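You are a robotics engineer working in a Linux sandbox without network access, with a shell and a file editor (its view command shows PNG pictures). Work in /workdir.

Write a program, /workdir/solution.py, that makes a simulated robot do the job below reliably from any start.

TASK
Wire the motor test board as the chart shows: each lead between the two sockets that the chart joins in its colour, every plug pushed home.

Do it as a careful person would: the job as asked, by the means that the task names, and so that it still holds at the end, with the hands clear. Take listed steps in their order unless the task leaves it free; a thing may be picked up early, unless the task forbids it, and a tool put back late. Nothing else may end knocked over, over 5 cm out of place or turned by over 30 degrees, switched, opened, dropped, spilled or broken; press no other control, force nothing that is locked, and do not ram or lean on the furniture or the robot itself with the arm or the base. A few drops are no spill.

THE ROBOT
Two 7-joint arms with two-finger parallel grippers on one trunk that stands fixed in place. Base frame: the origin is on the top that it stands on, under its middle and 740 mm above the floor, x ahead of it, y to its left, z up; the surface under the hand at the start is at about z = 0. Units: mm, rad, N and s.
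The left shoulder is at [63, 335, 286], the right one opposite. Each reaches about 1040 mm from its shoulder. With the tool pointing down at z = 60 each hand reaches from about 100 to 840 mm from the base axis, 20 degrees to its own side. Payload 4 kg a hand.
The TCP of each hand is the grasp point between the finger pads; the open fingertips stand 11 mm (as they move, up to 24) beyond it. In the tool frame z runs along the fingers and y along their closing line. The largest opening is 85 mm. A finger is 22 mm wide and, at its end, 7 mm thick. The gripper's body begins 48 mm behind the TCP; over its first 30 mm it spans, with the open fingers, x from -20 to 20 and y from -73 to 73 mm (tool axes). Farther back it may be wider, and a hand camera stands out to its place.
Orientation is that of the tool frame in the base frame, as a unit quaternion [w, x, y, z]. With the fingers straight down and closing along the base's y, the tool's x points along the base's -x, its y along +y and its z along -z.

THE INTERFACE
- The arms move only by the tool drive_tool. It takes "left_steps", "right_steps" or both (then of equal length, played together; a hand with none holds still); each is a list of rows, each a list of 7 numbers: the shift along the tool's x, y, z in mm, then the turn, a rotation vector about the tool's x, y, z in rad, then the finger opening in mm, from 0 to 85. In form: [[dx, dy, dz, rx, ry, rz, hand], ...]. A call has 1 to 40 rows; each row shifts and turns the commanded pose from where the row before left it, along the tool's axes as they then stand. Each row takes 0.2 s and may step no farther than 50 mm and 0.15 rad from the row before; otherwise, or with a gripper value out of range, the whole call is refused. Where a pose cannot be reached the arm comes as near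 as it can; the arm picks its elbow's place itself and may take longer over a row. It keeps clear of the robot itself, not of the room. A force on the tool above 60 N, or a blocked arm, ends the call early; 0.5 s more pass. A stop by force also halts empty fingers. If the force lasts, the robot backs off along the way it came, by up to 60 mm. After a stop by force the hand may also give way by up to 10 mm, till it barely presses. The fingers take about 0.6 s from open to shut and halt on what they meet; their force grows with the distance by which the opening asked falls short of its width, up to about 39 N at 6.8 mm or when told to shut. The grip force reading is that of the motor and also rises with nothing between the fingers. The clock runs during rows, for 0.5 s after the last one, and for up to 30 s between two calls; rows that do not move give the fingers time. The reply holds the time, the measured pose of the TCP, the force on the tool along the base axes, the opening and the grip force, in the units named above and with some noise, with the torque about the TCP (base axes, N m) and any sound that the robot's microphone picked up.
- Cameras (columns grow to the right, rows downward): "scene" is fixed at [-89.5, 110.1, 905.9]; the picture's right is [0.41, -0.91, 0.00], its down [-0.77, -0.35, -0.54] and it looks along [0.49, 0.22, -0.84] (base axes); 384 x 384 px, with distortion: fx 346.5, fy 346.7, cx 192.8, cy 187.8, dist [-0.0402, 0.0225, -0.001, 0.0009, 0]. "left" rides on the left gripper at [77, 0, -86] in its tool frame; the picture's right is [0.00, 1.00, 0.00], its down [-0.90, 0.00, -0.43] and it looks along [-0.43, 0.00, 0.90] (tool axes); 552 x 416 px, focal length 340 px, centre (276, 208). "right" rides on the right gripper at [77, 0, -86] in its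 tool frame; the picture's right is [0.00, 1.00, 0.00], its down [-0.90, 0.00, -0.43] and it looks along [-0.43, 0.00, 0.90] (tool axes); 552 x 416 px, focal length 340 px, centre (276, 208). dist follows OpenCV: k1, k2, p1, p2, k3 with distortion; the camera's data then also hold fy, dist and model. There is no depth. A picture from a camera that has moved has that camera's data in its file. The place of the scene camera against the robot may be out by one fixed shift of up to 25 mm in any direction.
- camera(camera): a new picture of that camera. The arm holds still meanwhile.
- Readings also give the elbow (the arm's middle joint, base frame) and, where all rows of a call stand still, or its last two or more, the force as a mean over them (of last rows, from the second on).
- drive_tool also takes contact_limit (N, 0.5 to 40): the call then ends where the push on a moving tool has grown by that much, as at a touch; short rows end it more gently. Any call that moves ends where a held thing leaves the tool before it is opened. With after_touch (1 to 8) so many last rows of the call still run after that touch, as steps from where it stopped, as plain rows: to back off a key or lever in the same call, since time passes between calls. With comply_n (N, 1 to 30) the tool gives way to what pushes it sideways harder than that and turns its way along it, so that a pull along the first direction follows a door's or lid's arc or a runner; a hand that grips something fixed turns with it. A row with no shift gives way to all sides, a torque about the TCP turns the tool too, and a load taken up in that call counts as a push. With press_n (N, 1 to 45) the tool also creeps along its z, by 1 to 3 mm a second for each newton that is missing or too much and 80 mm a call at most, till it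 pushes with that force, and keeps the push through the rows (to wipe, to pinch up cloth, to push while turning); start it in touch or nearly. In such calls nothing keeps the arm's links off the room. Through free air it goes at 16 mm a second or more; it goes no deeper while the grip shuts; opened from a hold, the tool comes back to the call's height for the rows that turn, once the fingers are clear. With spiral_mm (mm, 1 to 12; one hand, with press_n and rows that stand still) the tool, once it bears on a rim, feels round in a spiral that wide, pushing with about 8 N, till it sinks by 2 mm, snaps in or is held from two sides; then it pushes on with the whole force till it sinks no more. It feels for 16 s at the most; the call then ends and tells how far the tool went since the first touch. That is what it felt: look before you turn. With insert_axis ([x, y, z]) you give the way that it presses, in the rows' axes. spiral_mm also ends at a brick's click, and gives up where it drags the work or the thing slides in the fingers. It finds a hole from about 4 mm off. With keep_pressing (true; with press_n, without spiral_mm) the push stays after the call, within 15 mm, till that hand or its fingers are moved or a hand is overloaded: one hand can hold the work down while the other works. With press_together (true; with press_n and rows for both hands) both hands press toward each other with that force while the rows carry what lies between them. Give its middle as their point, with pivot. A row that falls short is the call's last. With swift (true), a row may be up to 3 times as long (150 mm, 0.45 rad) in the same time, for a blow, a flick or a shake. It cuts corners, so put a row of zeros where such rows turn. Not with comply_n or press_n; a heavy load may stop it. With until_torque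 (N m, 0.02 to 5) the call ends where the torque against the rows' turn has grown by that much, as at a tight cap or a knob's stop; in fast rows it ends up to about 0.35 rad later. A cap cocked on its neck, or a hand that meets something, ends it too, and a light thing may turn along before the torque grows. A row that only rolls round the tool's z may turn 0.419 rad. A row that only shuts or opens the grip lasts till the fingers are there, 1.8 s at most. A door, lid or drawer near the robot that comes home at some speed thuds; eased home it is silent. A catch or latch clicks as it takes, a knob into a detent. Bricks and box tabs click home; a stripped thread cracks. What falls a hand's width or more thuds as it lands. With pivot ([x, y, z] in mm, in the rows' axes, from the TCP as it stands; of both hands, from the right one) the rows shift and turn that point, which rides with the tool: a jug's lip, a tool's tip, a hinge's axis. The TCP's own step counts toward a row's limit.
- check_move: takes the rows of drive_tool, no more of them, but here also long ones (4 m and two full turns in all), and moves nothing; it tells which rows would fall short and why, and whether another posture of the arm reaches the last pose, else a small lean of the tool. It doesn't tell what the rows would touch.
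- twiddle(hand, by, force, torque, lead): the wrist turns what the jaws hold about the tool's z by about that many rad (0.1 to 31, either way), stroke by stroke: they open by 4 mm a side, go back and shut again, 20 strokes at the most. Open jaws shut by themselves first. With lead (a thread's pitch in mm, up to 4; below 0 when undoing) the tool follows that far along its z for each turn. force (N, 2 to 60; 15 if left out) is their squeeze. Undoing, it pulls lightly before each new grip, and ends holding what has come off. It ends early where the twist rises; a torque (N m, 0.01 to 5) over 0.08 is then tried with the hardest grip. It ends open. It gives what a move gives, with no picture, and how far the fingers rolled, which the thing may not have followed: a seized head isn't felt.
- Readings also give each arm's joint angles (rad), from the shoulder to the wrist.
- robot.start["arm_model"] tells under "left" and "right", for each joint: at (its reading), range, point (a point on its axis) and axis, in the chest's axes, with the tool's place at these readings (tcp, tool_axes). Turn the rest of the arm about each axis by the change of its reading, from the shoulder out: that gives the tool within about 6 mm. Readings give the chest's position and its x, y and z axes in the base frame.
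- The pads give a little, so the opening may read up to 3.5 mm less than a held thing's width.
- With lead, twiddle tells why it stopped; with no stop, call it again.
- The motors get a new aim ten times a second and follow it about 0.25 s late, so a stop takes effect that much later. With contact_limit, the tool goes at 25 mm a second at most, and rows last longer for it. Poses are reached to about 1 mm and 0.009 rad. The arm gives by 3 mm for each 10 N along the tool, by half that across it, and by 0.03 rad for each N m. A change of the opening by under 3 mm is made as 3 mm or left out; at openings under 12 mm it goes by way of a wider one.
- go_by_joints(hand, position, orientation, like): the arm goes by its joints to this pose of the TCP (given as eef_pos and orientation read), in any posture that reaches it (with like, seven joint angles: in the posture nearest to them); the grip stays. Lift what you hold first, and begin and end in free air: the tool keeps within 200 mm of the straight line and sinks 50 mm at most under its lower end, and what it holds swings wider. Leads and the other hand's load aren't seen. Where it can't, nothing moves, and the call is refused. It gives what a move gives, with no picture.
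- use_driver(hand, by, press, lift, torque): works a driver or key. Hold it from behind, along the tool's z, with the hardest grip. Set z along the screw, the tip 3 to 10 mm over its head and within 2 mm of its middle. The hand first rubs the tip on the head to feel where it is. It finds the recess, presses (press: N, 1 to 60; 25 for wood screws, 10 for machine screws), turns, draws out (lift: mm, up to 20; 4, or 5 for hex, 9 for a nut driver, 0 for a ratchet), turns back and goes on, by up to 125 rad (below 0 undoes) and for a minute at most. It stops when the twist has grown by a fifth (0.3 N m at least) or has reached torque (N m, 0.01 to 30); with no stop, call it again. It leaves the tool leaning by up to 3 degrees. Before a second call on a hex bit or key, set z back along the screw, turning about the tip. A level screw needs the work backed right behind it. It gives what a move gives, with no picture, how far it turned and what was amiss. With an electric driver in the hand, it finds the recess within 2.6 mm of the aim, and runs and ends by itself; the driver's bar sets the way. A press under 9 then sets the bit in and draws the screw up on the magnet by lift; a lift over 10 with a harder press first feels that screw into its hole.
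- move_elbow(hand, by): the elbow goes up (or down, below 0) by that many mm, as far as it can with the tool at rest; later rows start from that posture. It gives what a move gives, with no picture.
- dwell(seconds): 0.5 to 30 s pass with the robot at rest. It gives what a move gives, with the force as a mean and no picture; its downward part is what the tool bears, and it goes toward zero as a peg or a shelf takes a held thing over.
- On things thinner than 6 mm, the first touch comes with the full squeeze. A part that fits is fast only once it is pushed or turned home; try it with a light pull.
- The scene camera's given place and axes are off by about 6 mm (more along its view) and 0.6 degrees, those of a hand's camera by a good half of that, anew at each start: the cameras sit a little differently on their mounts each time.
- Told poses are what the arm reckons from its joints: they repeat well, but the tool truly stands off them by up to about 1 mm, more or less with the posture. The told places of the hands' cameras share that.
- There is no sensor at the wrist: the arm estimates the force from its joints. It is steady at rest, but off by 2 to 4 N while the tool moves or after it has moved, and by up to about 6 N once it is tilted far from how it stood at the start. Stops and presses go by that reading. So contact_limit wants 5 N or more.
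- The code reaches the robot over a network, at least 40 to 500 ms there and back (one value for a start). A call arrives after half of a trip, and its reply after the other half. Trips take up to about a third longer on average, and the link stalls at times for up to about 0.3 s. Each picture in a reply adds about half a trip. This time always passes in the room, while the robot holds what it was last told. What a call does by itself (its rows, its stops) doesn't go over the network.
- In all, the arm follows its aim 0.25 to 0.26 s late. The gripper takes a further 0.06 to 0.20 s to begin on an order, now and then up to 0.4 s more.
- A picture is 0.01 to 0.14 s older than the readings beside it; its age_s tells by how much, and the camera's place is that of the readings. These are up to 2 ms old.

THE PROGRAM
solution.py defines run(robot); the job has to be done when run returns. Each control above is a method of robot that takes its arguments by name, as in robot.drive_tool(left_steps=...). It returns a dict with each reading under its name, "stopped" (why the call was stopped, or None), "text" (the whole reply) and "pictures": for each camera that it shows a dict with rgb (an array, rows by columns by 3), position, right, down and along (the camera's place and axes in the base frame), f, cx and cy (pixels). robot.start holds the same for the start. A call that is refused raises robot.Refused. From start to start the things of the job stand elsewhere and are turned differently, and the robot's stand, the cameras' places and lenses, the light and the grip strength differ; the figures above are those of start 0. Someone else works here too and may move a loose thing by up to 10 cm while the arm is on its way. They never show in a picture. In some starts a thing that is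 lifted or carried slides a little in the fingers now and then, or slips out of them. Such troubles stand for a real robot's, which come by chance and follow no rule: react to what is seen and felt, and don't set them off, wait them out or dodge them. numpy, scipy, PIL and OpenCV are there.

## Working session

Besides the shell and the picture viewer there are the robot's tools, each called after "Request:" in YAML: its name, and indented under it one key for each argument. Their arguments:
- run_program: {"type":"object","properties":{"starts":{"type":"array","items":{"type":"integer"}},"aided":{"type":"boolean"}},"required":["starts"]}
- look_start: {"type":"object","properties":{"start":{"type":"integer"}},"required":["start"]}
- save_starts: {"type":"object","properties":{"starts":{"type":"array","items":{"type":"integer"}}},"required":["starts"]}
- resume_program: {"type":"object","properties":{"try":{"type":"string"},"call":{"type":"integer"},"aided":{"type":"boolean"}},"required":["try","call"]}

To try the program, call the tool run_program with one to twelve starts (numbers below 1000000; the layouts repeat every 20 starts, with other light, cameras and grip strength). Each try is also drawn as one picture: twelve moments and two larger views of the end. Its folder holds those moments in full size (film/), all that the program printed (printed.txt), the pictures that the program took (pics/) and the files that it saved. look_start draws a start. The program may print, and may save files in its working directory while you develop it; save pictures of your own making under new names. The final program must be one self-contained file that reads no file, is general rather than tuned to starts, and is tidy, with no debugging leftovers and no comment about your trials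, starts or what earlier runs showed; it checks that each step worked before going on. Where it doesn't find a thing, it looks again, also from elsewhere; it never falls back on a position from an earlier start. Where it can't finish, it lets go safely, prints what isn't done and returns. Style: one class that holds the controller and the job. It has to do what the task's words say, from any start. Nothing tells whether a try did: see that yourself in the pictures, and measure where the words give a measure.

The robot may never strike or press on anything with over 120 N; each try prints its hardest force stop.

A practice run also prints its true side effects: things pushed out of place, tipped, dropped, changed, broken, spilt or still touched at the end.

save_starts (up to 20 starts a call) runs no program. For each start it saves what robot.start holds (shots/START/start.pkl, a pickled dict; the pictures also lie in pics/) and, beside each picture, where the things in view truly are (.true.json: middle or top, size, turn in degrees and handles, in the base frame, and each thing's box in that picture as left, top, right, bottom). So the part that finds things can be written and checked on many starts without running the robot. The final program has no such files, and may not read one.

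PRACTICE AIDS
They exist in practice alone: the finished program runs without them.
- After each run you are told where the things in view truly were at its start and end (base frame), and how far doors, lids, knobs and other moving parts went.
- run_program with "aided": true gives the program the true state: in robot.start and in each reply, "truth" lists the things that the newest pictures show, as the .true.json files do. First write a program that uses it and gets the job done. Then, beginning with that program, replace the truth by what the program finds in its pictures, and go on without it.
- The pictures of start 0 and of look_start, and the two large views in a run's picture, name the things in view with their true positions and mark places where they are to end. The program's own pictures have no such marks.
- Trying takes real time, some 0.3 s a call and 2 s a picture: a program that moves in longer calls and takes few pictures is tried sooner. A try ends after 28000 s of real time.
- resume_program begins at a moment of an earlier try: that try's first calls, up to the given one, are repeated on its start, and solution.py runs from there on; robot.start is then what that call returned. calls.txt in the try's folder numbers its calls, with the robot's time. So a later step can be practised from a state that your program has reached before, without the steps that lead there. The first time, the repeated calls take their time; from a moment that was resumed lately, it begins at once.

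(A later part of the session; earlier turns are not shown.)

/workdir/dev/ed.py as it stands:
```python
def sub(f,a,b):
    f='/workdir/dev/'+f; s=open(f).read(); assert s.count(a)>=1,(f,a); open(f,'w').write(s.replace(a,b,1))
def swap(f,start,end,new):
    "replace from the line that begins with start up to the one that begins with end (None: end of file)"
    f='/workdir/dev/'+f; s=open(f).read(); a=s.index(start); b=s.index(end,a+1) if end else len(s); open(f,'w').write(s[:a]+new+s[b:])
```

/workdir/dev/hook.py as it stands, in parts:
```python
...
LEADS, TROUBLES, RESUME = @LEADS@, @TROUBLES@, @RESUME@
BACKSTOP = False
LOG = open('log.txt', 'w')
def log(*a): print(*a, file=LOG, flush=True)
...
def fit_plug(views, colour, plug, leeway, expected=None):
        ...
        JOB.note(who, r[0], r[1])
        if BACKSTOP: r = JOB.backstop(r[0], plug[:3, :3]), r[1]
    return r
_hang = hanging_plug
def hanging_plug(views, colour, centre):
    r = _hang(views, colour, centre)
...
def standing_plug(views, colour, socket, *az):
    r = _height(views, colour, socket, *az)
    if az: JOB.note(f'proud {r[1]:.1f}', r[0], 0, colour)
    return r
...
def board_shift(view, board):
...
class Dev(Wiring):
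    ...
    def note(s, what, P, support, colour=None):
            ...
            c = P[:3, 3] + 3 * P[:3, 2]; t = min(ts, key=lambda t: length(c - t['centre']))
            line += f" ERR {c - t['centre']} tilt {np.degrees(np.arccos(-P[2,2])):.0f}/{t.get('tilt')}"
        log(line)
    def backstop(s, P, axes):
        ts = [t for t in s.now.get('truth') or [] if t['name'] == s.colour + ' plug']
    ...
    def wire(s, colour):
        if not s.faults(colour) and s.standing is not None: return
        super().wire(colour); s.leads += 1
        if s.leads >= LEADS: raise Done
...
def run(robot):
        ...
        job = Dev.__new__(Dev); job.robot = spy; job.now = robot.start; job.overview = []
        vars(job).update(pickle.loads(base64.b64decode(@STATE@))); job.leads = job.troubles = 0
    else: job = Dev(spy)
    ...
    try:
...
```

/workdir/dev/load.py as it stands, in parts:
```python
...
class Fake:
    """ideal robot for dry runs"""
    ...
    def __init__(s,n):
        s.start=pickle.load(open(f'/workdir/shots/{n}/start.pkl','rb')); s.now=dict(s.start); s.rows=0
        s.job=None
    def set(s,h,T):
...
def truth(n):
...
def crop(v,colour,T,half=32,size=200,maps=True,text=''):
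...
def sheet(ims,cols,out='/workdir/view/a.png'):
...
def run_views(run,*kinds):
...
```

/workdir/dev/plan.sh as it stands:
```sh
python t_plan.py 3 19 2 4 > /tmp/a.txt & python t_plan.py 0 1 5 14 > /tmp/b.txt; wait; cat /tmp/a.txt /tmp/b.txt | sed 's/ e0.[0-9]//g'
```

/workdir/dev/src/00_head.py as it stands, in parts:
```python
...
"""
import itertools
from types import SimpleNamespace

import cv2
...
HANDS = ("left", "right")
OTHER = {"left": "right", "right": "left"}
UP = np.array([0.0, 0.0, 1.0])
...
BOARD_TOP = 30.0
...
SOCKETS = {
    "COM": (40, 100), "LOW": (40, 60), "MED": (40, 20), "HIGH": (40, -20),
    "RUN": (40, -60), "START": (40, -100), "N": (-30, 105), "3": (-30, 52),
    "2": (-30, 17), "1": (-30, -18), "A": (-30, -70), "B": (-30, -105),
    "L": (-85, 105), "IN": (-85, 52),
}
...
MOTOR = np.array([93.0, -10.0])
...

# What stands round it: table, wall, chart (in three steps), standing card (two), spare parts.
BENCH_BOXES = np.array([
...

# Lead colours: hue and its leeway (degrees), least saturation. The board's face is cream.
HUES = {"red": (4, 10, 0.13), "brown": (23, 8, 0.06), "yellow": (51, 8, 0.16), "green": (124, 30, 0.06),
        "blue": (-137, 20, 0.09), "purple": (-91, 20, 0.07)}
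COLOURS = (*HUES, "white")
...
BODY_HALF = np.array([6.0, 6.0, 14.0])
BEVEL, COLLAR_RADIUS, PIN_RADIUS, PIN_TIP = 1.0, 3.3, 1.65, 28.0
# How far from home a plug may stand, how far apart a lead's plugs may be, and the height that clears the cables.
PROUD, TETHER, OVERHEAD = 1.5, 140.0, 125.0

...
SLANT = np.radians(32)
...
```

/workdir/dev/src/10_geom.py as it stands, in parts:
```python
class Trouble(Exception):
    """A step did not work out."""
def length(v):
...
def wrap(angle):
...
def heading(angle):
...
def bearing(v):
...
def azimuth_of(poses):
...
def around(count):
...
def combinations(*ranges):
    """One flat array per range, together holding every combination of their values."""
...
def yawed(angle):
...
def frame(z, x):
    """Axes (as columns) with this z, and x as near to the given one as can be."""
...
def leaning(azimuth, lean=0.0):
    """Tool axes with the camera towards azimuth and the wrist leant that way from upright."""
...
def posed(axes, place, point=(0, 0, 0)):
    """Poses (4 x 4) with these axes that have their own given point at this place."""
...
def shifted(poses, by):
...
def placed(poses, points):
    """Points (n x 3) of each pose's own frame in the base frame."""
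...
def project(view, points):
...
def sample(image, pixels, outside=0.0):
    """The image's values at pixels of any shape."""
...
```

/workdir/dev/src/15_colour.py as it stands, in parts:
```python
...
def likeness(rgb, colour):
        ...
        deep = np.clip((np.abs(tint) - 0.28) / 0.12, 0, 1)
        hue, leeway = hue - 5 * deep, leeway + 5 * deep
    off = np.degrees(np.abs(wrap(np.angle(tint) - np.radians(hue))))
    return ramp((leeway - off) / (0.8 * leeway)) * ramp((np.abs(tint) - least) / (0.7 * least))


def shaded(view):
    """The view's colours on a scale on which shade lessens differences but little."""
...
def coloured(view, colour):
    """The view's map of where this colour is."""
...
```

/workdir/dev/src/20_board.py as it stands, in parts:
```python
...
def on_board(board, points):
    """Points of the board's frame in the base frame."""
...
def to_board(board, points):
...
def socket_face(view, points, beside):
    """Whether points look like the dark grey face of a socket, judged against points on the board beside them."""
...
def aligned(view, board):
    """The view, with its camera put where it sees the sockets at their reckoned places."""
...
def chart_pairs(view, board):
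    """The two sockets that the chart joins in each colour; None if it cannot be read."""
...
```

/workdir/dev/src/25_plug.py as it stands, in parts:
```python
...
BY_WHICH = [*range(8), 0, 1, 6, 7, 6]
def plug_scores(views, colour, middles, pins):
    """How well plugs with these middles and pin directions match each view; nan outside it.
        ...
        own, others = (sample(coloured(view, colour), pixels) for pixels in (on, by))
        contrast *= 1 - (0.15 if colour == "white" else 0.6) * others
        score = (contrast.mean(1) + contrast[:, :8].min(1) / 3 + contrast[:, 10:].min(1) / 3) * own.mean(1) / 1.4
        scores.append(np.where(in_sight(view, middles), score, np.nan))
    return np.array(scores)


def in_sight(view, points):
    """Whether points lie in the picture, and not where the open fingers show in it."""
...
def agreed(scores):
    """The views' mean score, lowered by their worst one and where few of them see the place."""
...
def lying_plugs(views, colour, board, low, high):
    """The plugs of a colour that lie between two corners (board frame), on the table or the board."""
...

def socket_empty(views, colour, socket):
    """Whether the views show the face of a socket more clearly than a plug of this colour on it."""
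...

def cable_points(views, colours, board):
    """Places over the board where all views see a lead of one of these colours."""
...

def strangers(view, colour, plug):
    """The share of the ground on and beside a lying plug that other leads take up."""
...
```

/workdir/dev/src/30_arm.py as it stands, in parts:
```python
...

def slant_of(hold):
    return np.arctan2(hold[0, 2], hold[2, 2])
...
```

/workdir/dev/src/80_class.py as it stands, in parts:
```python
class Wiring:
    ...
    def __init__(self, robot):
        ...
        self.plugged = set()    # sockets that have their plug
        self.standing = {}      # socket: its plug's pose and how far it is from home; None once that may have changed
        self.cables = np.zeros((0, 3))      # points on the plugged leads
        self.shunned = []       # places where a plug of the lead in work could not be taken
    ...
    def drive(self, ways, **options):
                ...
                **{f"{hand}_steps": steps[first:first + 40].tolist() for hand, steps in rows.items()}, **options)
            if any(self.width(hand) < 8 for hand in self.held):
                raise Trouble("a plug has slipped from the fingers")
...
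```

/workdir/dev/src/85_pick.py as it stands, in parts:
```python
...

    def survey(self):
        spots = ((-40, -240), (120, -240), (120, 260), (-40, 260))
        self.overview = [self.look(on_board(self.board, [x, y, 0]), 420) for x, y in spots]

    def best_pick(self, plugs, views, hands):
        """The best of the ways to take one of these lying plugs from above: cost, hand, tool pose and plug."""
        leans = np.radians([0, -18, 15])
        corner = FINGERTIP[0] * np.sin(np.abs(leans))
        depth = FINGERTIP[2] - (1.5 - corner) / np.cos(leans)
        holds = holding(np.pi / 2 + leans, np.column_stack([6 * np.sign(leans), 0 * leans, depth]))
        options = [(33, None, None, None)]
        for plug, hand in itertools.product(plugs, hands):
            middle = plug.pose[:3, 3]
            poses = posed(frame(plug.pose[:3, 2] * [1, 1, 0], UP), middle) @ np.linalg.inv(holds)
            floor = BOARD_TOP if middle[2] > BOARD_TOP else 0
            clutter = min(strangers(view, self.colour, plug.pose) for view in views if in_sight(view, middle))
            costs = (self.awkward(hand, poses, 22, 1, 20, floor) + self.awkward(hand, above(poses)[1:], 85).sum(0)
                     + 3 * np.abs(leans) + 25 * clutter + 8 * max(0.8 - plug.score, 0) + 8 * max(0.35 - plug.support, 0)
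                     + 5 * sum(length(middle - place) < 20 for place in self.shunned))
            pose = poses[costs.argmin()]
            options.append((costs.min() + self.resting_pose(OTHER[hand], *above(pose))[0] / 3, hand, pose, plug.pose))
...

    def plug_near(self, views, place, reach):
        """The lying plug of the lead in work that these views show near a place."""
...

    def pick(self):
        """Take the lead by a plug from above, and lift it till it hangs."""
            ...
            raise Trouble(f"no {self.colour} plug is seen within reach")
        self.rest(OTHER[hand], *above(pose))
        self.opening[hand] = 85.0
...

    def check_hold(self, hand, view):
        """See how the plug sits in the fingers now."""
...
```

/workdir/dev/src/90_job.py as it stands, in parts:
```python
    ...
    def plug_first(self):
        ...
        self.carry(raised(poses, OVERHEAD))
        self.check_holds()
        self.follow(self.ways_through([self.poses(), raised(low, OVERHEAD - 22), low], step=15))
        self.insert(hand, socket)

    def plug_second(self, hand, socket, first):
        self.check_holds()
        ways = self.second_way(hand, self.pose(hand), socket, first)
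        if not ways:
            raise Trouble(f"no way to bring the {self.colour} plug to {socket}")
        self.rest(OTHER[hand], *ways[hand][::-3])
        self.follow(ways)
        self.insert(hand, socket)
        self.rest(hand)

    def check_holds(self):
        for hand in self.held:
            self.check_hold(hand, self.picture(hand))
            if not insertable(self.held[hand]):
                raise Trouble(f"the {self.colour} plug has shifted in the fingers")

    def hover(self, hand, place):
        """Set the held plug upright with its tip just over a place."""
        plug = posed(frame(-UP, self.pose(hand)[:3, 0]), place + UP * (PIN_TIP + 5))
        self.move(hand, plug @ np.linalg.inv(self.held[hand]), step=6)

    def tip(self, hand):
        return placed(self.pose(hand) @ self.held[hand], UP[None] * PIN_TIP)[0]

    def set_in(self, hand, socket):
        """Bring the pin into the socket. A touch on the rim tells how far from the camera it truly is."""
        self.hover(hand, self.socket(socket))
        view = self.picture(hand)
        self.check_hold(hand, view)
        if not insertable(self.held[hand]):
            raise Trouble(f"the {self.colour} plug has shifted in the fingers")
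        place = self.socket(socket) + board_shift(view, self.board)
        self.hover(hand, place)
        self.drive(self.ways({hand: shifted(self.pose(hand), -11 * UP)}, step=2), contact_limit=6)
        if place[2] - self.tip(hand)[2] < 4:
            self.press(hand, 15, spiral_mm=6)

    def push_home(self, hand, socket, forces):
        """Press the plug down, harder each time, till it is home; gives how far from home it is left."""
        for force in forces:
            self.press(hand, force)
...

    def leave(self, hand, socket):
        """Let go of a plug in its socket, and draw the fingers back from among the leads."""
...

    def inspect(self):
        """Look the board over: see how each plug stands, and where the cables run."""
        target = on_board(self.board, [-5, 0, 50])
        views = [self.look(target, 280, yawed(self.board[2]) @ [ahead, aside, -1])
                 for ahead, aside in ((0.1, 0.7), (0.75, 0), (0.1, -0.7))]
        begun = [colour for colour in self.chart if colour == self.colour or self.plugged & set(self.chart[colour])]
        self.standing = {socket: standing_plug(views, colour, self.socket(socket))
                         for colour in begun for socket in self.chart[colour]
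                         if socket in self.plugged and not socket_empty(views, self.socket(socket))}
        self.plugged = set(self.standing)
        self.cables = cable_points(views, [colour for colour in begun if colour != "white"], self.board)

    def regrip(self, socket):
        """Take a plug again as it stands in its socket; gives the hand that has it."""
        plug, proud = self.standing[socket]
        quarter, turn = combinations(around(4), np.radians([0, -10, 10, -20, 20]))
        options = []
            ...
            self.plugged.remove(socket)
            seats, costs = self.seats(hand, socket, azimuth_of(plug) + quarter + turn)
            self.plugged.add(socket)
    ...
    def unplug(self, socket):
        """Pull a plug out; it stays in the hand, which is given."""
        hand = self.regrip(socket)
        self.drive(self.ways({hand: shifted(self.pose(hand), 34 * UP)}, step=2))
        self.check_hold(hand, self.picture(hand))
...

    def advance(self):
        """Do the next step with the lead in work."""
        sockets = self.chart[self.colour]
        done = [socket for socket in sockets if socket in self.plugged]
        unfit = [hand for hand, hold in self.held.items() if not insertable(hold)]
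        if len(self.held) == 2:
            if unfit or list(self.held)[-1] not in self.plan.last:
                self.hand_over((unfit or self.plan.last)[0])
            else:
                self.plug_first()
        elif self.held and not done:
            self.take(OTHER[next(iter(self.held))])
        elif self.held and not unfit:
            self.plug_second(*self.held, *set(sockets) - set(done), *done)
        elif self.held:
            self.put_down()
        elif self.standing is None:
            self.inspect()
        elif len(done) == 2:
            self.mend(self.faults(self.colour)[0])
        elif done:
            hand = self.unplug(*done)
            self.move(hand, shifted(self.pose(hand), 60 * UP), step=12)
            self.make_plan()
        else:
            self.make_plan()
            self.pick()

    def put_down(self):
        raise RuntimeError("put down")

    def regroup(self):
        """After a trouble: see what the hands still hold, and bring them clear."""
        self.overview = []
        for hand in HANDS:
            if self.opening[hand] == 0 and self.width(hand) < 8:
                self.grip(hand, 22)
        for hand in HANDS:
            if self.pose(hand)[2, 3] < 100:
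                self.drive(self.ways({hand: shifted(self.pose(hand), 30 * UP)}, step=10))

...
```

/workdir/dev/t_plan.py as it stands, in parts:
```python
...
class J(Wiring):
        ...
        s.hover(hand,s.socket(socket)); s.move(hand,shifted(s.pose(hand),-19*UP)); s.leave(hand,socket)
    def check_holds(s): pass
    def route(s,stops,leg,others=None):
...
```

```bash
cd /workdir/dev; export OMP_NUM_THREADS=1; python - <<'E'
from ed import *
swap('src/00_head.py','# What stands round it','# Lead colours','''# What stands round it: table, wall, chart (in three steps), leaning card (four), spare parts (three).
BENCH_BOXES = np.array([
    [[-2000, -2000, -999], [2000, 2000, 0]], [[410, -2000, 0], [500, 2000, 2000]],
    [[248, -172, 0], [410, 172, 70]], [[277, -172, 0], [410, 172, 160]], [[305, -172, 0], [410, 172, 370]],
    [[165, 361, 0], [410, 750, 70]], [[203, 361, 0], [410, 750, 140]], [[243, 361, 0], [410, 750, 210]],
    [[283, 361, 0], [410, 750, 280]], [[-74, 394, 0], [-41, 432, 44]], [[2, 389, 0], [48, 432, 48]],
    [[-80, 490, 0], [110, 800, 70]]], float)
# Spots (board frame) over which the leads are looked for: beside the board, on and before it, farther out.
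SURVEYS = (((-40, -240), (120, -240), (120, 260), (-40, 260)), ((-150, -110), (40, -70), (40, 70), (-150, 110)),
           ((-140, -330), (160, -330), (160, 330), (-140, 330)))

''')
sub('src/00_head.py','PROUD, TETHER, OVERHEAD = 1.5,','PROUD, TETHER, OVERHEAD = 1.1,')
swap('src/25_plug.py','def socket_empty(','def cable_points(','''def occupied(views, colour, socket):
    """How much more clearly (-1 to 1) the views show a plug of this colour on a socket than the socket's face."""
    ring, beside = socket + np.multiply.outer([5, 11], heading(around(12)))
    body = socket + np.outer(np.arange(6, 25, 3), UP)
    views = [view for view in views if in_sight(view, socket)]
    plug = sum(sample(coloured(view, colour), project(view, body)).mean() for view in views) / (len(views) + 1)
    return plug - max([socket_face(view, ring, beside).mean() for view in views], default=0)


''')
swap('src/85_pick.py','    def survey(','    def best_pick(','')
sub('src/85_pick.py','self.awkward(hand, above(poses)[1:], 85).sum(0)','self.awkward(hand, above(poses)[1:], 85, 3).sum(0)')
swap('src/85_pick.py','    def pick(self','        self.rest(OTHER[hand], *above(pose))','''    def survey(self):
        """Find the best way to take the lead in work: in the latest views of the table, else in new ones."""
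        for spots in ((), *SURVEYS):
            if spots:
                self.overview = [self.look(on_board(self.board, [x, y, 0]), 420) for x, y in spots]
            if self.overview:
                plugs = lying_plugs(self.overview, self.colour, self.board, (-380, -520), (330, 520))
                _, hand, pose, plug = self.best_pick([plug for plug in plugs if plug.score > 0.45], self.overview, HANDS)
                if hand:
                    return hand, pose, plug
        raise Trouble(f"no {self.colour} plug is seen within reach")

    def pick(self):
        """Take the lead by a plug from above, and lift it till it hangs."""
        hand, pose, plug = self.survey()
''')
sub('src/80_class.py','''            if any(self.width(hand) < 8 for hand in self.held):''','''            self.sounds += re.findall(r"heard: (.*)", self.now["text"])
            if any(self.width(hand) < 8 for hand in self.held):''')
sub('src/00_head.py','import itertools\n','import itertools\nimport re\n')
sub('src/80_class.py','''        self.standing = {}      # socket: its plug's pose and how far it is from home; None once that may have changed
''','''        self.standing = {}      # socket: its plug's azimuth and how far it is from home; None once that may have changed
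        self.sounds = []        # what was heard since the last plug was set in
''')
swap('src/90_job.py','    def plug_second(','    def leave(','''    def plug_second(self, hand, socket, first):
        self.check_hold(hand, self.picture(hand))
        ways = self.second_way(hand, self.pose(hand), socket, first)
        if not ways:
            self.put_down(hand)
            raise Trouble(f"no way to bring the {self.colour} plug to {socket}")
        self.rest(OTHER[hand], *ways[hand][::-3])
        self.follow(ways)
        self.insert(hand, socket)
        self.rest(hand)

    def hover(self, hand, place):
        """Set the held plug upright with its tip just over a place."""
        plug = posed(frame(-UP, self.pose(hand)[:3, 0]), place + UP * (PIN_TIP + 5))
        self.move(hand, plug @ np.linalg.inv(self.held[hand]), step=6)

    def tip(self, hand):
        return placed(self.pose(hand) @ self.held[hand], UP[None] * PIN_TIP)[0]

    def set_in(self, hand, socket):
        """Bring the pin into the socket; if it meets the rim, feel round for the hole."""
        self.hover(hand, self.socket(socket))
        view = self.picture(hand)
        self.check_hold(hand, view)
        place = self.socket(socket) + board_shift(view, self.board)
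        self.hover(hand, place)
        self.sounds = []
        self.drive(self.ways({hand: shifted(self.pose(hand), -11 * UP)}, step=2), contact_limit=6)
        if place[2] - self.tip(hand)[2] < 4:
            self.press(hand, 15, spiral_mm=6)

    def push_home(self, hand, socket, forces):
        """Press the plug down, harder each time, till it has snapped home; gives how far from home it is left."""
        for force in forces:
            self.press(hand, force)
            view = aligned(self.picture(hand), self.board)
            _, proud = standing_plug([view], self.colour, self.socket(socket), [azimuth_of(self.pose(hand))])
            if proud > 10 or proud < 2 * PROUD and any("snap" in sound for sound in self.sounds):
                break
        return proud

    def insert(self, hand, socket):
        """Set the plug into the socket beside it, push it home and let go."""
        self.raise_elbows([hand])
        self.set_in(hand, socket)
        if self.push_home(hand, socket, (26, 35, 44)) > 10:
            raise Trouble(f"the {self.colour} plug has not found socket {socket}")
        self.leave(hand, socket)

''')
sub('src/90_job.py','''        self.check_holds()
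        self.follow(self.ways_through''','''        for holder in HANDS:
            self.check_hold(holder, self.picture(holder))
            if not insertable(self.held[holder]):
                raise Trouble(f"the {self.colour} plug has shifted in the fingers")
        self.follow(self.ways_through''')
swap('src/90_job.py','    def inspect(','        quarter, turn =','''    def inspect(self):
        """Look the board over: see how each plug stands, and where the cables run."""
        target = on_board(self.board, [-5, 0, 50])
        views = [aligned(self.look(target, 280, yawed(self.board[2]) @ [ahead, aside, -1]), self.board)
                 for ahead, aside in ((0.1, 0.7), (0.75, 0), (0.1, -0.7))]
        begun = [colour for colour in self.chart if colour == self.colour or self.plugged & set(self.chart[colour])]
        self.standing = {socket: standing_plug(views, colour, self.socket(socket))
                         for colour in begun for socket in self.chart[colour]
                         if occupied(views, colour, self.socket(socket)) > (-0.05 if socket in self.plugged else 0.3)}
        self.plugged = set(self.standing)
        self.cables = cable_points(views, [colour for colour in begun if colour != "white"], self.board)

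    def regrip(self, socket):
        """Take a plug again as it stands in its socket; gives the hand that has it."""
        azimuth, proud = self.standing[socket]
''')
sub('src/90_job.py','azimuth_of(plug) + quarter','azimuth + quarter')
sub('src/90_job.py','''            hand = self.regrip(socket)
            self.push_home(hand, socket, (35, 44))''','''            hand = self.regrip(socket)
            self.push_home(hand, socket, [44])''')
swap('src/90_job.py','    def advance(',None,'''    def advance(self):
        """Do the next step with the lead in work."""
        sockets = self.chart[self.colour]
        done = [socket for socket in sockets if socket in self.plugged]
        unfit = [hand for hand, hold in self.held.items() if not insertable(hold)]
        if len(self.held) == 2:
            if unfit or list(self.held)[-1] not in self.plan.last:
                self.hand_over((unfit or self.plan.last)[0])
            else:
                self.plug_first()
        elif self.held and done:
            self.plug_second(*self.held, *set(sockets) - set(done), *done)
        elif self.held:
            self.take(OTHER[next(iter(self.held))])
        elif self.standing is None:
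            self.inspect()
        elif len(done) == 2:
            self.mend(self.faults(self.colour)[0])
        elif done:
            self.plugged.remove(*done)
            self.make_plan()
            self.plugged.add(*done)
            self.rise(self.unplug(*done))
        else:
            self.make_plan()
            self.pick()

    def rise(self, hand):
        """Lift a hand straight up: till its lead hangs free if it can, or a little if it is low."""
        pose = self.pose(hand)
        heights = np.arange(0, (320 if self.dangling(hand) else 110) - pose[2, 3], 10)
        way = shifted(pose, np.outer(heights, UP))
        easy = (posture(self.shoulder[hand], way).ease > 0) & (self.apart({**self.poses(), hand: way}) > 5)
        way = way[np.logical_and.accumulate(easy | (heights < 25))]
        if len(way) > 1:
            self.drive({hand: way})

    def put_down(self, hand):
        """Let go of the hand's plug: low over the table if its lead hangs free, else where it is."""
        if self.dangling(hand):
            x, y, azimuth = combinations([-100, -20, 60], [-230, 230], around(12))
            lows = posed(leaning(azimuth, SLANT), on_board(self.board, np.column_stack([x, y, 0 * x + 45])))
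            highs = shifted(lows, on_board(self.board * [0, 0, 1], [100, 0, 240]))
            best = np.argmin(self.awkward(hand, lows, 30) + self.awkward(hand, highs, 30)
                             + length(highs[:, :3, 3] - self.pose(hand)[:3, 3]) / 500)
            self.travel(hand, highs[best])
            self.move(hand, lows[best], step=15)
        self.grip(hand, 30)
        self.standing = None
        self.rise(hand)

    def regroup(self):
        """After a trouble: see what the hands still hold, and bring them clear."""
        self.overview = []
        for hand in HANDS:
            if self.opening[hand] == 0 and self.width(hand) < 8:
                self.grip(hand, 22)
                self.standing = None
        for hand in sorted(HANDS, key=lambda hand: hand in self.held):
            self.rise(hand)

    def attempt(self, step, *arguments):
        """Do a step; tells whether it worked."""
        try:
            step(*arguments)
            return True
        except (Trouble, self.robot.Refused) as trouble:
            print(f"Trouble: {trouble}")
        with contextlib.suppress(Trouble, self.robot.Refused):
            self.regroup()
        return False

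    def wire(self, colour):
        """Work on a lead till both its plugs are seen to be home; if that fails, let go of it."""
        self.colour, self.shunned = colour, []
        steps = 36
        while steps > 0 and (self.standing is None or self.faults(colour)):
            steps -= 1 if self.attempt(self.advance) else 4
        for hand in list(self.held):
            if not self.attempt(self.put_down, hand):
                self.grip(hand, 30)

    def work(self):
        for step in (self.find_board, self.read_chart):
            if not any(self.attempt(step) for _ in range(3)):
                print("Not done: no lead is plugged in.")
                return
        self.places = {hand: self.hanging_places(hand) for hand in HANDS}
        # The sockets by the motor come first, as they need the most room.
        order = sorted(self.chart, key=lambda colour: min(length(MOTOR - SOCKETS[socket]) for socket in self.chart[colour]))
        for colour in order * 3:
            if self.faults(colour):
                self.wire(colour)
        for hand in HANDS:
            self.attempt(self.rest, hand)
        for colour in order:
            for socket in self.faults(colour):
                print(f"Not done: the {colour} plug is not home in socket {socket}.")
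''')
sub('src/00_head.py','import itertools\n','import contextlib\nimport itertools\n')
sub('hook.py','''    if az: JOB.note(f'proud {r[1]:.1f}', r[0], 0, colour)''','''    if az: JOB.note(f'proud {r[1]:.1f}', posed(frame(-UP, heading(r[0])), socket + UP * (14 + r[1])), 0, colour)''')
sub('hook.py',"        if not s.faults(colour) and s.standing is not None: return\n","")
sub('hook.py','''    if BACKSTOP:
        axes = frame(-UP, heading(JOB.plan.hang[OTHER[next(iter(JOB.held))]][1]))
        r = JOB.backstop(posed(axes, centre) if r is None else r, axes)
''','')
sub('hook.py',"        if BACKSTOP: r = JOB.backstop(r[0], plug[:3, :3]), r[1]\n","")
swap('hook.py','    def backstop(','    def check_hold(','')
sub('hook.py','BACKSTOP = False\n','')
sub('hook.py',"            line += f\" ERR {c - t['centre']} tilt {np.degrees(np.arccos(-P[2,2])):.0f}/{t.get('tilt')}\"\n","            line += f\" ERR {c - t['centre']} tilt {np.degrees(np.arccos(-P[2,2])):.0f}/{t.get('tilt')}\"\n        elif what.startswith('proud'): line += ' ERR [0] tilt -'\n")
sub('hook.py',"job.leads = job.troubles = 0","job.leads = job.troubles = 0; job.sounds = []")
sub('load.py',"s.now=dict(s.start);","s.start['text']=''; s.now=dict(s.start);")
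sub('t_plan.py',"    def check_holds(s): pass","    def check_hold(s,*a): pass")
sub('t_pk.py',"P=posed","P=posed")
E
python t_pk.py 014_start1 green 352 | grep -v right; cat > t_lie.py <<'E'
from load import *
def sets():
    for n,b,vs in survey(): yield n,b,[v for v in vs if 'top' in v.name],[chart_pairs(v,b) for v in vs if 'chart' in v.name][0]
    for n in (1,3):
        vs=run_views(f'014_start{n}','survey')[:4]; yield n,vs[0].board,vs,chart_pairs(run_views(f'014_start{n}','read_chart')[0],vs[0].board)
for n,b,tv,pr in sets():
    o=[]; r=Fake(n%20); j=Wiring(r); r.job=j; j.board=b; t0=time.time()
    for c in COLOURS:
        j.colour=c; ps=lying_plugs(tv,c,b,(-380,-520),(330,520))
        o.append(c[:2]+' '+' '.join(f"{p.score*10:.0f}/{j.best_pick([p],tv,HANDS)[0]:.0f}" for p in ps if p.score>.45))
    print(n,pr is not None,f'{time.time()-t0:.0f}s',' | '.join(o))
E
python t_lie.py
```

```text
[186.68 293.83   5.6 ] 0.89 0.65 [0.14, 0.0] [np.float64(2.6766688054851935), 33]
   left 0 ease [ 0.2   0.1  -0.03] room 0.0 [22. 68.]
   left -18 ease [0.39 0.3  0.16] room 0.0 [24. 71.]
   left 15 ease [ 0.02 -0.06 -0.18] room 5.0 [10. 59.]
[-38.73 351.5    5.65] 0.86 0.65 [0.45, 0.46] [np.float64(12.365282852040146), 33]
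   left 0 ease [0.52 0.44 0.29] room 5.0 [108. 214.]
   left -18 ease [0.43 0.34 0.2 ] room 2.0 [105. 213.]
   left 15 ease [0.45 0.51 0.36] room -0.0 [108. 211.]Traceback (most recent call last):
  File "/workdir/dev/t_lie.py", line 10, in <module>
    o.append(c[:2]+' '+' '.join(f"{p.score*10:.0f}/{j.best_pick([p],tv,HANDS)[0]:.0f}" for p in ps if p.score>.45))
                       ~~~~~~~~^^^^^^^^^^^^^^^^^^^^^^^^^^^^^^^^^^^^^^^^^^^^^^^^^^^^^^^^^^^^^^^^^^^^^^^^^^^^^^^^^^^
  File "/workdir/dev/t_lie.py", line 10, in <genexpr>
    o.append(c[:2]+' '+' '.join(f"{p.score*10:.0f}/{j.best_pick([p],tv,HANDS)[0]:.0f}" for p in ps if p.score>.45))
                                                    ~~~~~~~~~~~^^^^^^^^^^^^^^
  File "/workdir/solution.py", line 1200, in best_pick
    self.opening[hand] = 85.0
                  ^^^^^^^^^^^
ValueError: min() iterable argument is empty
```

```bash
cd /workdir/dev; export OMP_NUM_THREADS=1; python - <<'E'
from ed import *
sub('src/85_pick.py','clutter = min(strangers(view, self.colour, plug.pose) for view in views if in_sight(view, middle))','clutter = min((strangers(view, self.colour, plug.pose) for view in views if in_sight(view, middle)), default=1)')
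E
python t_lie.py
```

```text
4 True 7s re 9/7 9/33 | br 7/3 6/33 | ye 9/0 9/6 | gr 9/4 9/1 | bl 9/16 9/33 6/33 | pu 9/7 9/33 | wh 9/1 8/33 7/33
0 True 6s re 9/3 9/3 | br 7/33 5/3 5/33 | ye 9/1 8/6 | gr 9/2 9/0 | bl 9/5 9/10 | pu 9/3 8/33 | wh 9/0 8/2 7/33
12 True 8s re 9/3 8/33 | br 7/3 6/8 | ye 9/2 9/33 | gr 9/2 8/3 | bl 9/16 9/6 | pu 9/2 9/4 | wh 9/4 8/2 7/2
15 True 8s re 9/4 9/7 | br 6/6 5/4 | ye 9/0 9/1 | gr 9/5 9/2 | bl 9/10 9/20 5/33 | pu 9/3 6/33 | wh 8/33 7/33 7/2
16 True 8s re 9/33 9/4 | br 6/4 6/2 | ye 9/8 9/1 | gr 9/6 8/2 | bl 10/7 9/18 5/33 | pu 9/2 9/33 | wh 9/33 8/33 7/28
19 True 8s re 9/2 9/8 | br 7/33 5/20 | ye 9/2 6/10 | gr 9/5 9/13 | bl 9/33 9/5 6/33 | pu 9/5 9/4 | wh 9/33 8/1 7/33
2 True 8s re 9/7 8/18 | br 5/14 | ye 9/2 9/2 | gr 9/2 8/1 | bl 9/5 9/18 6/33 | pu 9/5 9/6 | wh 8/2 8/7 7/33
25 True 8s re 9/6 9/9 | br 7/2 5/4 | ye 9/5 8/1 | gr 8/1 8/33 | bl 9/12 9/10 | pu 9/3 9/33 | wh 9/6 8/3 7/33
33 True 9s re 9/3 9/33 | br 7/33 5/3 | ye 9/0 8/3 | gr 9/1 9/3 | bl 9/11 9/18 | pu 9/33 9/8 | wh 8/1 8/4 8/33
7 True 9s re 9/4 9/5 | br 7/33 | ye 9/3 9/5 | gr 9/33 8/33 | bl 9/14 8/16 | pu 9/6 9/33 | wh 9/33 7/33 7/1
1 True 11s re 9/15 8/3 | br 5/11 | ye 9/5 9/1 | gr 9/12 8/6 | bl 9/3 9/12 6/9 | pu 9/33 9/9 | wh 9/4 8/7 7/33
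3 True 9s re 9/3 9/5 | br 6/5 6/2 | ye 8/1 7/1 | gr 9/11 8/33 | bl 9/8 9/13 6/33 | pu 9/2 9/33 | wh 9/5 9/2 8/33
```

```bash
cd /workdir/dev; export OMP_NUM_THREADS=1; cat > t_lie2.py <<'E'
from load import *
exec(open('t_lie.py').read().split('for n,b,tv')[0])
for n,b,tv,pr in sets():
    r=Fake(n%20); j=Wiring(r); r.job=j; j.board=b
    for c in COLOURS:
        j.colour=c; ps=[p for p in lying_plugs(tv,c,b,(-380,-520),(330,520)) if p.score>.45]; cs=[j.best_pick([p],tv,HANDS)[0] for p in ps]
        if min(cs,default=99)<11: continue
        for p,cost in zip(ps,cs):
            o=f"{n} {c} {p.score:.2f}/{p.support:.2f} {to_board(b,p.pose[:3,3]).round()} pin{np.degrees(wrap(bearing(p.pose[:3,2])-b[2])):.0f} c{cost:.0f} cl{min(strangers(v,c,p.pose) for v in tv if in_sight(v,p.pose[:3,3])):.2f}"
            for h in HANDS:
                P=posed(frame(p.pose[:3,2]*[1,1,0],UP),p.pose[:3,3])@np.linalg.inv(holding(np.pi/2+np.radians([0,-18,15]),np.array([0,0,23.])))
                e=posture(j.shoulder[h],above(P)).ease.min(0)
                if e.max()>-.2: o+=f" | {h[0]} e{e} r{j.room(h,P,22,0).round()} up{j.room(h,above(P)[1:],85).min(0).round()} rest{j.resting_pose(OTHER[h],*above(P[0]))[0]:.0f}"
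            print(o)
E
python t_lie2.py
```

```text
4 blue 0.89/0.63 [-115.  175.    6.] pin179 c16 cl0.63 | l e[-0.04  0.25 -0.05] r[14. 12. 14.] up[ 74. 110.  38.] rest0 | r e[0.25 0.45 0.21] r[14. 12.  7.] up[ 67. 110.   7.] rest1
4 blue 0.88/0.58 [115. 148.   6.] pin-3 c33 cl0.60 | l e[ 0.35 -0.03  0.25] r[-6. -7. -6.] up[85. 96. 57.] rest0 | r e[0.32 0.21 0.16] r[-6. -7. -6.] up[85. 96. 57.] rest0Traceback (most recent call last):
  File "/workdir/dev/t_lie2.py", line 9, in <module>
    o=f"{n} {c} {p.score:.2f}/{p.support:.2f} {to_board(b,p.pose[:3,3]).round()} pin{np.degrees(wrap(bearing(p.pose[:3,2])-b[2])):.0f} c{cost:.0f} cl{min(strangers(v,c,p.pose) for v in tv if in_sight(v,p.pose[:3,3])):.2f}"
                                                                                                                                                      ~~~^^^^^^^^^^^^^^^^^^^^^^^^^^^^^^^^^^^^^^^^^^^^^^^^^^^^^^^^^^^^^^^
ValueError: min() iterable argument is empty
```

```bash
cd /workdir/dev; export OMP_NUM_THREADS=1; sed -i 's/cl{min(strangers(v,c,p.pose) for v in tv if in_sight(v,p.pose\[:3,3\]))/cl{min([1]+[strangers(v,c,p.pose) for v in tv if in_sight(v,p.pose[:3,3])])/' t_lie2.py; python t_lie2.py | sed 's/  */ /g' | tail -n +3
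```

```text
4 blue 0.64/0.19 [-339. 67. 7.] pin-87 c33 cl1.00 | l e[ 0.11 -0.34 0.38] r[-101. -85. -95.] up[-100. -85. -90.] rest1 | r e[-0.02 -0.09 -0.59] r[ -80. -105. -61.] up[ -80. -102. -61.] rest0
16 white 0.92/0.50 [ 214. -154. 5.] pin-2 c33 cl0.00 | l e[-0.13 0.09 -0.3 ] r[-39. -1. -45.] up[-14. 27. -39.] rest0 | r e[ 0.27 -0.18 0.28] r[-39. -1. -45.] up[-14. 27. -39.] rest0
16 white 0.79/0.45 [ -19. -139. 6.] pin175 c33 cl0.00 | l e[0.26 0.13 0.37] r[-12. -14. -14.] up[ 68. 109. 23.] rest2 | r e[-0.19 0.06 -0.29] r[-12. -14. -14.] up[ 91. 111. 60.] rest0
16 white 0.73/0.17 [ 41. -33. 37.] pin2 c28 cl1.00 | l e[0.4 0.29 0.26] r[ 2. 2. -10.] up[96. 65. 94.] rest0 | r e[ 0.17 -0.03 0.36] r[ 2. 2. -10.] up[96. 98. 94.] rest0
19 brown 0.72/0.67 [216. 280. 7.] pin7 c33 cl0.00 | l e[-0.38 -0.12 -0.58] r[12. 19. 10.] up[24. 33. 12.] rest1
19 brown 0.50/0.59 [-14. 253. 6.] pin-173 c20 cl0.67 | l e[ 0.12 -0.21 0.28] r[70. 72. 67.] up[137. 135. 139.] rest1
2 brown 0.54/0.57 [-192. 209. 6.] pin-164 c14 cl0.40 | l e[-0.03 0.21 -0.07] r[58. 47. 68.] up[139. 136. 133.] rest1
7 brown 0.65/0.65 [232. 225. 6.] pin-7 c33 cl0.00 | l e[ 0.39 -0.15 0.1 ] r[ -3. 24. -17.] up[ -3. 34. -17.] rest0 | r e[-0.31 -0.13 -0.46] r[ -3. 24. -17.] up[ -3. 34. -17.] rest0
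7 green 0.85/0.67 [218. 295. 6.] pin-14 c33 cl0.01 | l e[ 0.38 -0.18 0.17] r[-2. -8. 3.] up[-7. 6. -9.] rest0
7 green 0.84/0.58 [ -7. 350. 5.] pin166 c33 cl0.01 | l e[-0.13 -0.05 -0.55] r[-2. -4. 2.] up[103. 103. 71.] rest0
7 blue 0.95/0.59 [ 20. 173. 6.] pin11 c14 cl0.53 | l e[ 0.03 -0.03 0.39] r[14. 10. 14.] up[121. 122. 120.] rest0 | r e[0.19 0.3 0.01] r[14. 10. 14.] up[110. 69. 120.] rest0
7 blue 0.84/0.64 [-206. 122. 6.] pin-163 c16 cl0.57 | l e[-0.25 -0.09 -0.11] r[ 24. 46. -12.] up[ 24. 58. -12.] rest0 | r e[0.31 0.38 0.21] r[ -1. 46. -61.] up[ -2. 55. -62.] rest2
3 green 0.86/0.69 [ 9. 320. 6.] pin175 c11 cl0.34 | l e[-0.2 -0.1 -0.69] r[14. 14. 13.] up[ 72. 106. 44.] rest0 | r e[ 0.01 -0.12 0.08] r[14. 14. 13.] up[ 63. 104. 24.] rest2
3 green 0.83/0.72 [240. 302. 6.] pin-4 c33 cl0.00 | l e[ 0.32 -0.24 0.22] r[-10. -12. -8.] up[-10. -2. -15.] rest0 | r e[-0.3 -0.12 -0.44] r[-10. -12. -8.] up[-10. -2. -15.] rest0
```

```bash
cd /workdir/dev; export OMP_NUM_THREADS=1; cat > t_lie3.py <<'E'
from load import *
exec(open('t_lie.py').read().split('for n,b,tv')[0])
ims=[]; C=sys.argv[1]
for n,b,tv,pr in sets():
    for c,q,t in truth(n):
        if c!=C: continue
        for v in [v for v in tv if in_sight(v,q)][:1]:
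            pins=heading(np.radians(t['yaw']+90)+np.array([0,np.pi])); sc=[agreed(plug_scores(tv,c,(q-3*p+2*UP)[None],p[None]))[0] for p in pins]; p=pins[np.argmax(sc)]
            rgb=sample(v.rgb/v.white,project(v,q-3*p+4*UP+np.outer([-8,0,8],p))).mean(0); bg=sample(v.rgb/v.white,project(v,q+np.outer([-14,14],np.cross(UP,p)))).mean(0)
            def ti(r): z=(r[0]-(r[1]+r[2])/2+.866j*(r[1]-r[2]))/(r.sum()+25); return f'{np.degrees(np.angle(z)):.0f}/{abs(z):.2f}/{r.sum():.0f}'
            print(n,f'{max(sc):.2f}',ti(rgb),ti(bg),end=' | ')
            ims.append(crop(v,c,posed(frame(p,UP),q-3*p),half=40,size=110,text=f'{n} {max(sc):.2f}'))
sheet(ims,12)
E
python t_lie3.py brown
```

```text
4 0.50 21/0.15/246 33/0.11/245 | 4 0.66 22/0.21/214 36/0.13/328 | 0 0.45 18/0.14/295 36/0.13/373 | 0 0.76 23/0.26/228 35/0.15/349 | 12 0.52 16/0.08/384 36/0.12/383 | 12 0.58 18/0.13/314 35/0.12/396 | 15 0.51 18/0.11/336 36/0.12/398 | 15 0.42 22/0.19/246 36/0.12/357 | 16 0.55 19/0.16/183 35/0.14/217 | 16 0.56 24/0.24/144 35/0.14/229 | 19 0.53 18/0.10/396 34/0.12/396 | 19 0.67 23/0.24/231 36/0.13/370 | 2 0.43 18/0.13/317 33/0.12/361 | 2 0.40 19/0.15/271 35/0.12/361 | 25 0.44 19/0.14/218 34/0.13/280 | 25 0.70 22/0.21/277 57/0.11/318 | 33 0.52 20/0.16/289 36/0.13/361 | 33 0.65 23/0.22/235 33/0.13/339 | 7 0.44 21/0.17/162 36/0.16/202 | 7 0.66 23/0.22/192 32/0.14/285 | 1 0.51 17/0.14/236 33/0.12/295 | 1 0.29 10/0.06/338 32/0.11/304 | 3 0.61 20/0.12/372 35/0.11/427 | 3 0.63 22/0.22/190 38/0.18/265 | 
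```

View /workdir/view/a.png

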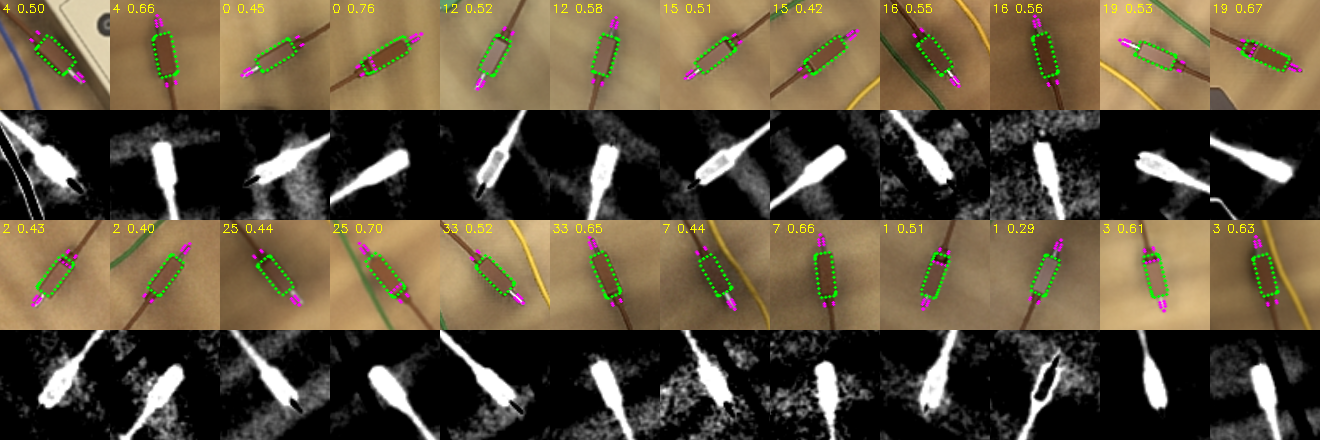

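```bash
cd /workdir/dev; export OMP_NUM_THREADS=1; python - <<'E'
from ed import *
sub('src/15_colour.py','''        hue, leeway = hue - 5 * deep, leeway + 5 * deep
''','''        hue, leeway = hue - 5 * deep, leeway + 5 * deep
    if colour == "brown":
        pale = np.clip((0.13 - np.abs(tint)) / 0.06, 0, 1)
        hue, leeway = hue - 7 * pale, leeway + 5 * pale
''')
sub('src/00_head.py','"brown": (23, 8, 0.06)','"brown": (23, 8, 0.05)')
sub('src/25_plug.py','''        contrast *= 1 - (0.15 if colour == "white" else 0.6) * others
''','''        contrast *= 1 - (0.15 if colour == "white" else 0.6) * others
        if colour != "white":
            contrast = np.maximum(contrast, 0.85 * (own[:, BY_WHICH] - others))
''')
swap('src/25_plug.py','def strangers(',None,'''def clutter(views, colour, plug):
    """The share of the ground on and beside a lying plug that other leads take up."""
    y, z = combinations(np.arange(-22, 23, 2), np.arange(-14, 15, 2))
    shares = [1.0]
    for view in (view for view in views if in_sight(view, plug[:3, 3])):
        pixels = project(view, placed(plug, np.column_stack([0 * y, y, z])))
        likes = {other: sample(coloured(view, other), pixels) for other in COLOURS}
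        own, shades = likes.pop(colour), sample(shaded(view), pixels)
        unlike = length(shades - np.median(shades[np.abs(y) > 10], 0)) > 1.5
        shares.append(np.mean(unlike & (own < 0.5) & (np.max(list(likes.values()), 0) > 0.5)))
    return min(shares)
''')
swap('src/85_pick.py','    def best_pick(','    def plug_near(','''    def best_pick(self, plugs, views, hands):
        """The best of the ways to take one of these lying plugs from above: cost, hand, tool pose and plug."""
        holds, hold_costs = flat_holds()
        options = [(40, None, None, None)]
        for plug, hand in itertools.product(plugs, hands):
            middle = plug.pose[:3, 3]
            poses = posed(frame(plug.pose[:3, 2] * [1, 1, 0], UP), middle) @ np.linalg.inv(holds)
            floor = BOARD_TOP if middle[2] > BOARD_TOP else 0
            costs = (self.awkward(hand, poses, 22, 1, 20, floor) + self.awkward(hand, shifted(poses, 150 * UP), 85, 3)
                     + hold_costs + 40 * clutter(views, self.colour, plug.pose) + 12 * max(0.8 - plug.score, 0)
                     + 40 * max(0.35 - plug.support, 0) + 6 * sum(length(middle - place) < 20 for place in self.shunned))
            pose = poses[costs.argmin()]
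            options.append((costs.min() + self.resting_pose(OTHER[hand], *above(pose))[0] / 3, hand, pose, plug.pose))
        return min(options, key=lambda option: option[0])

''')
sub('src/30_arm.py','def slant_of(','''def flat_holds():
    """The ways to hold a plug that lies flat, with the fingertips just off the ground, and what each costs.
    The hand may lean along the plug or across it; with its camera over the cable it can only lay the lead elsewhere."""
    along, across, flip = combinations(np.radians([0, -18, 15, -30]), np.radians([0, -12, 12]), [0, np.pi])
    axes = Rotation.from_euler("ZYX", np.column_stack([flip, np.pi / 2 + along, 0 * flip])).as_matrix() @ yawed(across)
    up = axes[:, :, 0]
    depth = ((finger_points(22) @ up.T).min(0) + BODY_HALF[0] - 1.5) / up[:, 2]
    middles = np.column_stack([6 * np.sign(along) * np.cos(flip), 0 * depth, depth])
    middles[:, 2] -= middles[:, 0] * up[:, 0] / up[:, 2] * 0
    return posed(axes, middles), 3 * np.abs(along) + 8 * np.abs(across) + 3 * flip


def slant_of(''')
E
python - <<'E'
from load import *
H,c=flat_holds()
for h,k in zip(H,c):
    P=posed(frame(np.array([1.,0,0]),UP),6*UP)@np.linalg.inv(h); f=placed(P,finger_points(22)); print(f'{k:.1f} slant{np.degrees(slant_of(h)):.0f}',h[:3,3],'low',f[:,2].min().round(1),'x',P[:3,0],end=' | ')
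E
```

```text
0.0 slant90 [ 0.   0.  19.5] low 1.5 x [1. 0. 0.] | 9.4 slant-90 [-0.   0.  19.5] low 1.5 x [-1.  0. -0.] | 1.7 slant90 [ 0.    0.   23.23] low 1.5 x [ 1. -0.  0.] | 11.1 slant-90 [-0.    0.   23.23] low 1.5 x [-1.  0. -0.] | 1.7 slant90 [ 0.    0.   23.23] low 1.5 x [1. 0. 0.] | 11.1 slant-90 [-0.    0.   23.23] low 1.5 x [-1.  0. -0.] | 0.9 slant72 [-6.    0.   22.84] low 3.4 x [0.95 0.   0.31] | 10.4 slant-72 [ 6.    0.   22.84] low 3.4 x [-0.95  0.   -0.31] | 2.6 slant72 [-6.    0.   26.76] low 3.3 x [ 0.95 -0.06  0.3 ] | 12.0 slant-72 [ 6.    0.   26.76] low 3.3 x [-0.95  0.06 -0.3 ] | 2.6 slant72 [-6.    0.   26.76] low 3.3 x [0.95 0.06 0.3 ] | 12.0 slant-72 [ 6.    0.   26.76] low 3.3 x [-0.95 -0.06 -0.3 ] | 0.8 slant105 [ 6.    0.   22.29] low 3.1 x [ 0.97  0.   -0.26] | 10.2 slant-105 [-6.    0.   22.29] low 3.1 x [-0.97  0.    0.26] | 2.5 slant105 [ 6.    0.   26.15] low 3.0 x [ 0.97  0.05 -0.25] | 11.9 slant-105 [-6.    0.   26.15] low 3.0 x [-0.97 -0.05  0.25] | 2.5 slant105 [ 6.    0.   26.15] low 3.0 x [ 0.97 -0.05 -0.25] | 11.9 slant-105 [-6.    0.   26.15] low 3.0 x [-0.97  0.05  0.25] | 1.6 slant60 [-6.    0.   25.15] low 4.5 x [0.87 0.   0.5 ] | 11.0 slant-60 [ 6.    0.   25.15] low 4.5 x [-0.87  0.   -0.5 ] | 3.2 slant60 [-6.    0.   29.46] low 4.4 x [ 0.87 -0.1   0.49] | 12.7 slant-60 [ 6.    0.   29.46] low 4.4 x [-0.87  0.1  -0.49] | 3.2 slant60 [-6.    0.   29.46] low 4.4 x [0.87 0.1  0.49] | 12.7 slant-60 [ 6.    0.   29.46] low 4.4 x [-0.87 -0.1  -0.49] | 
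```

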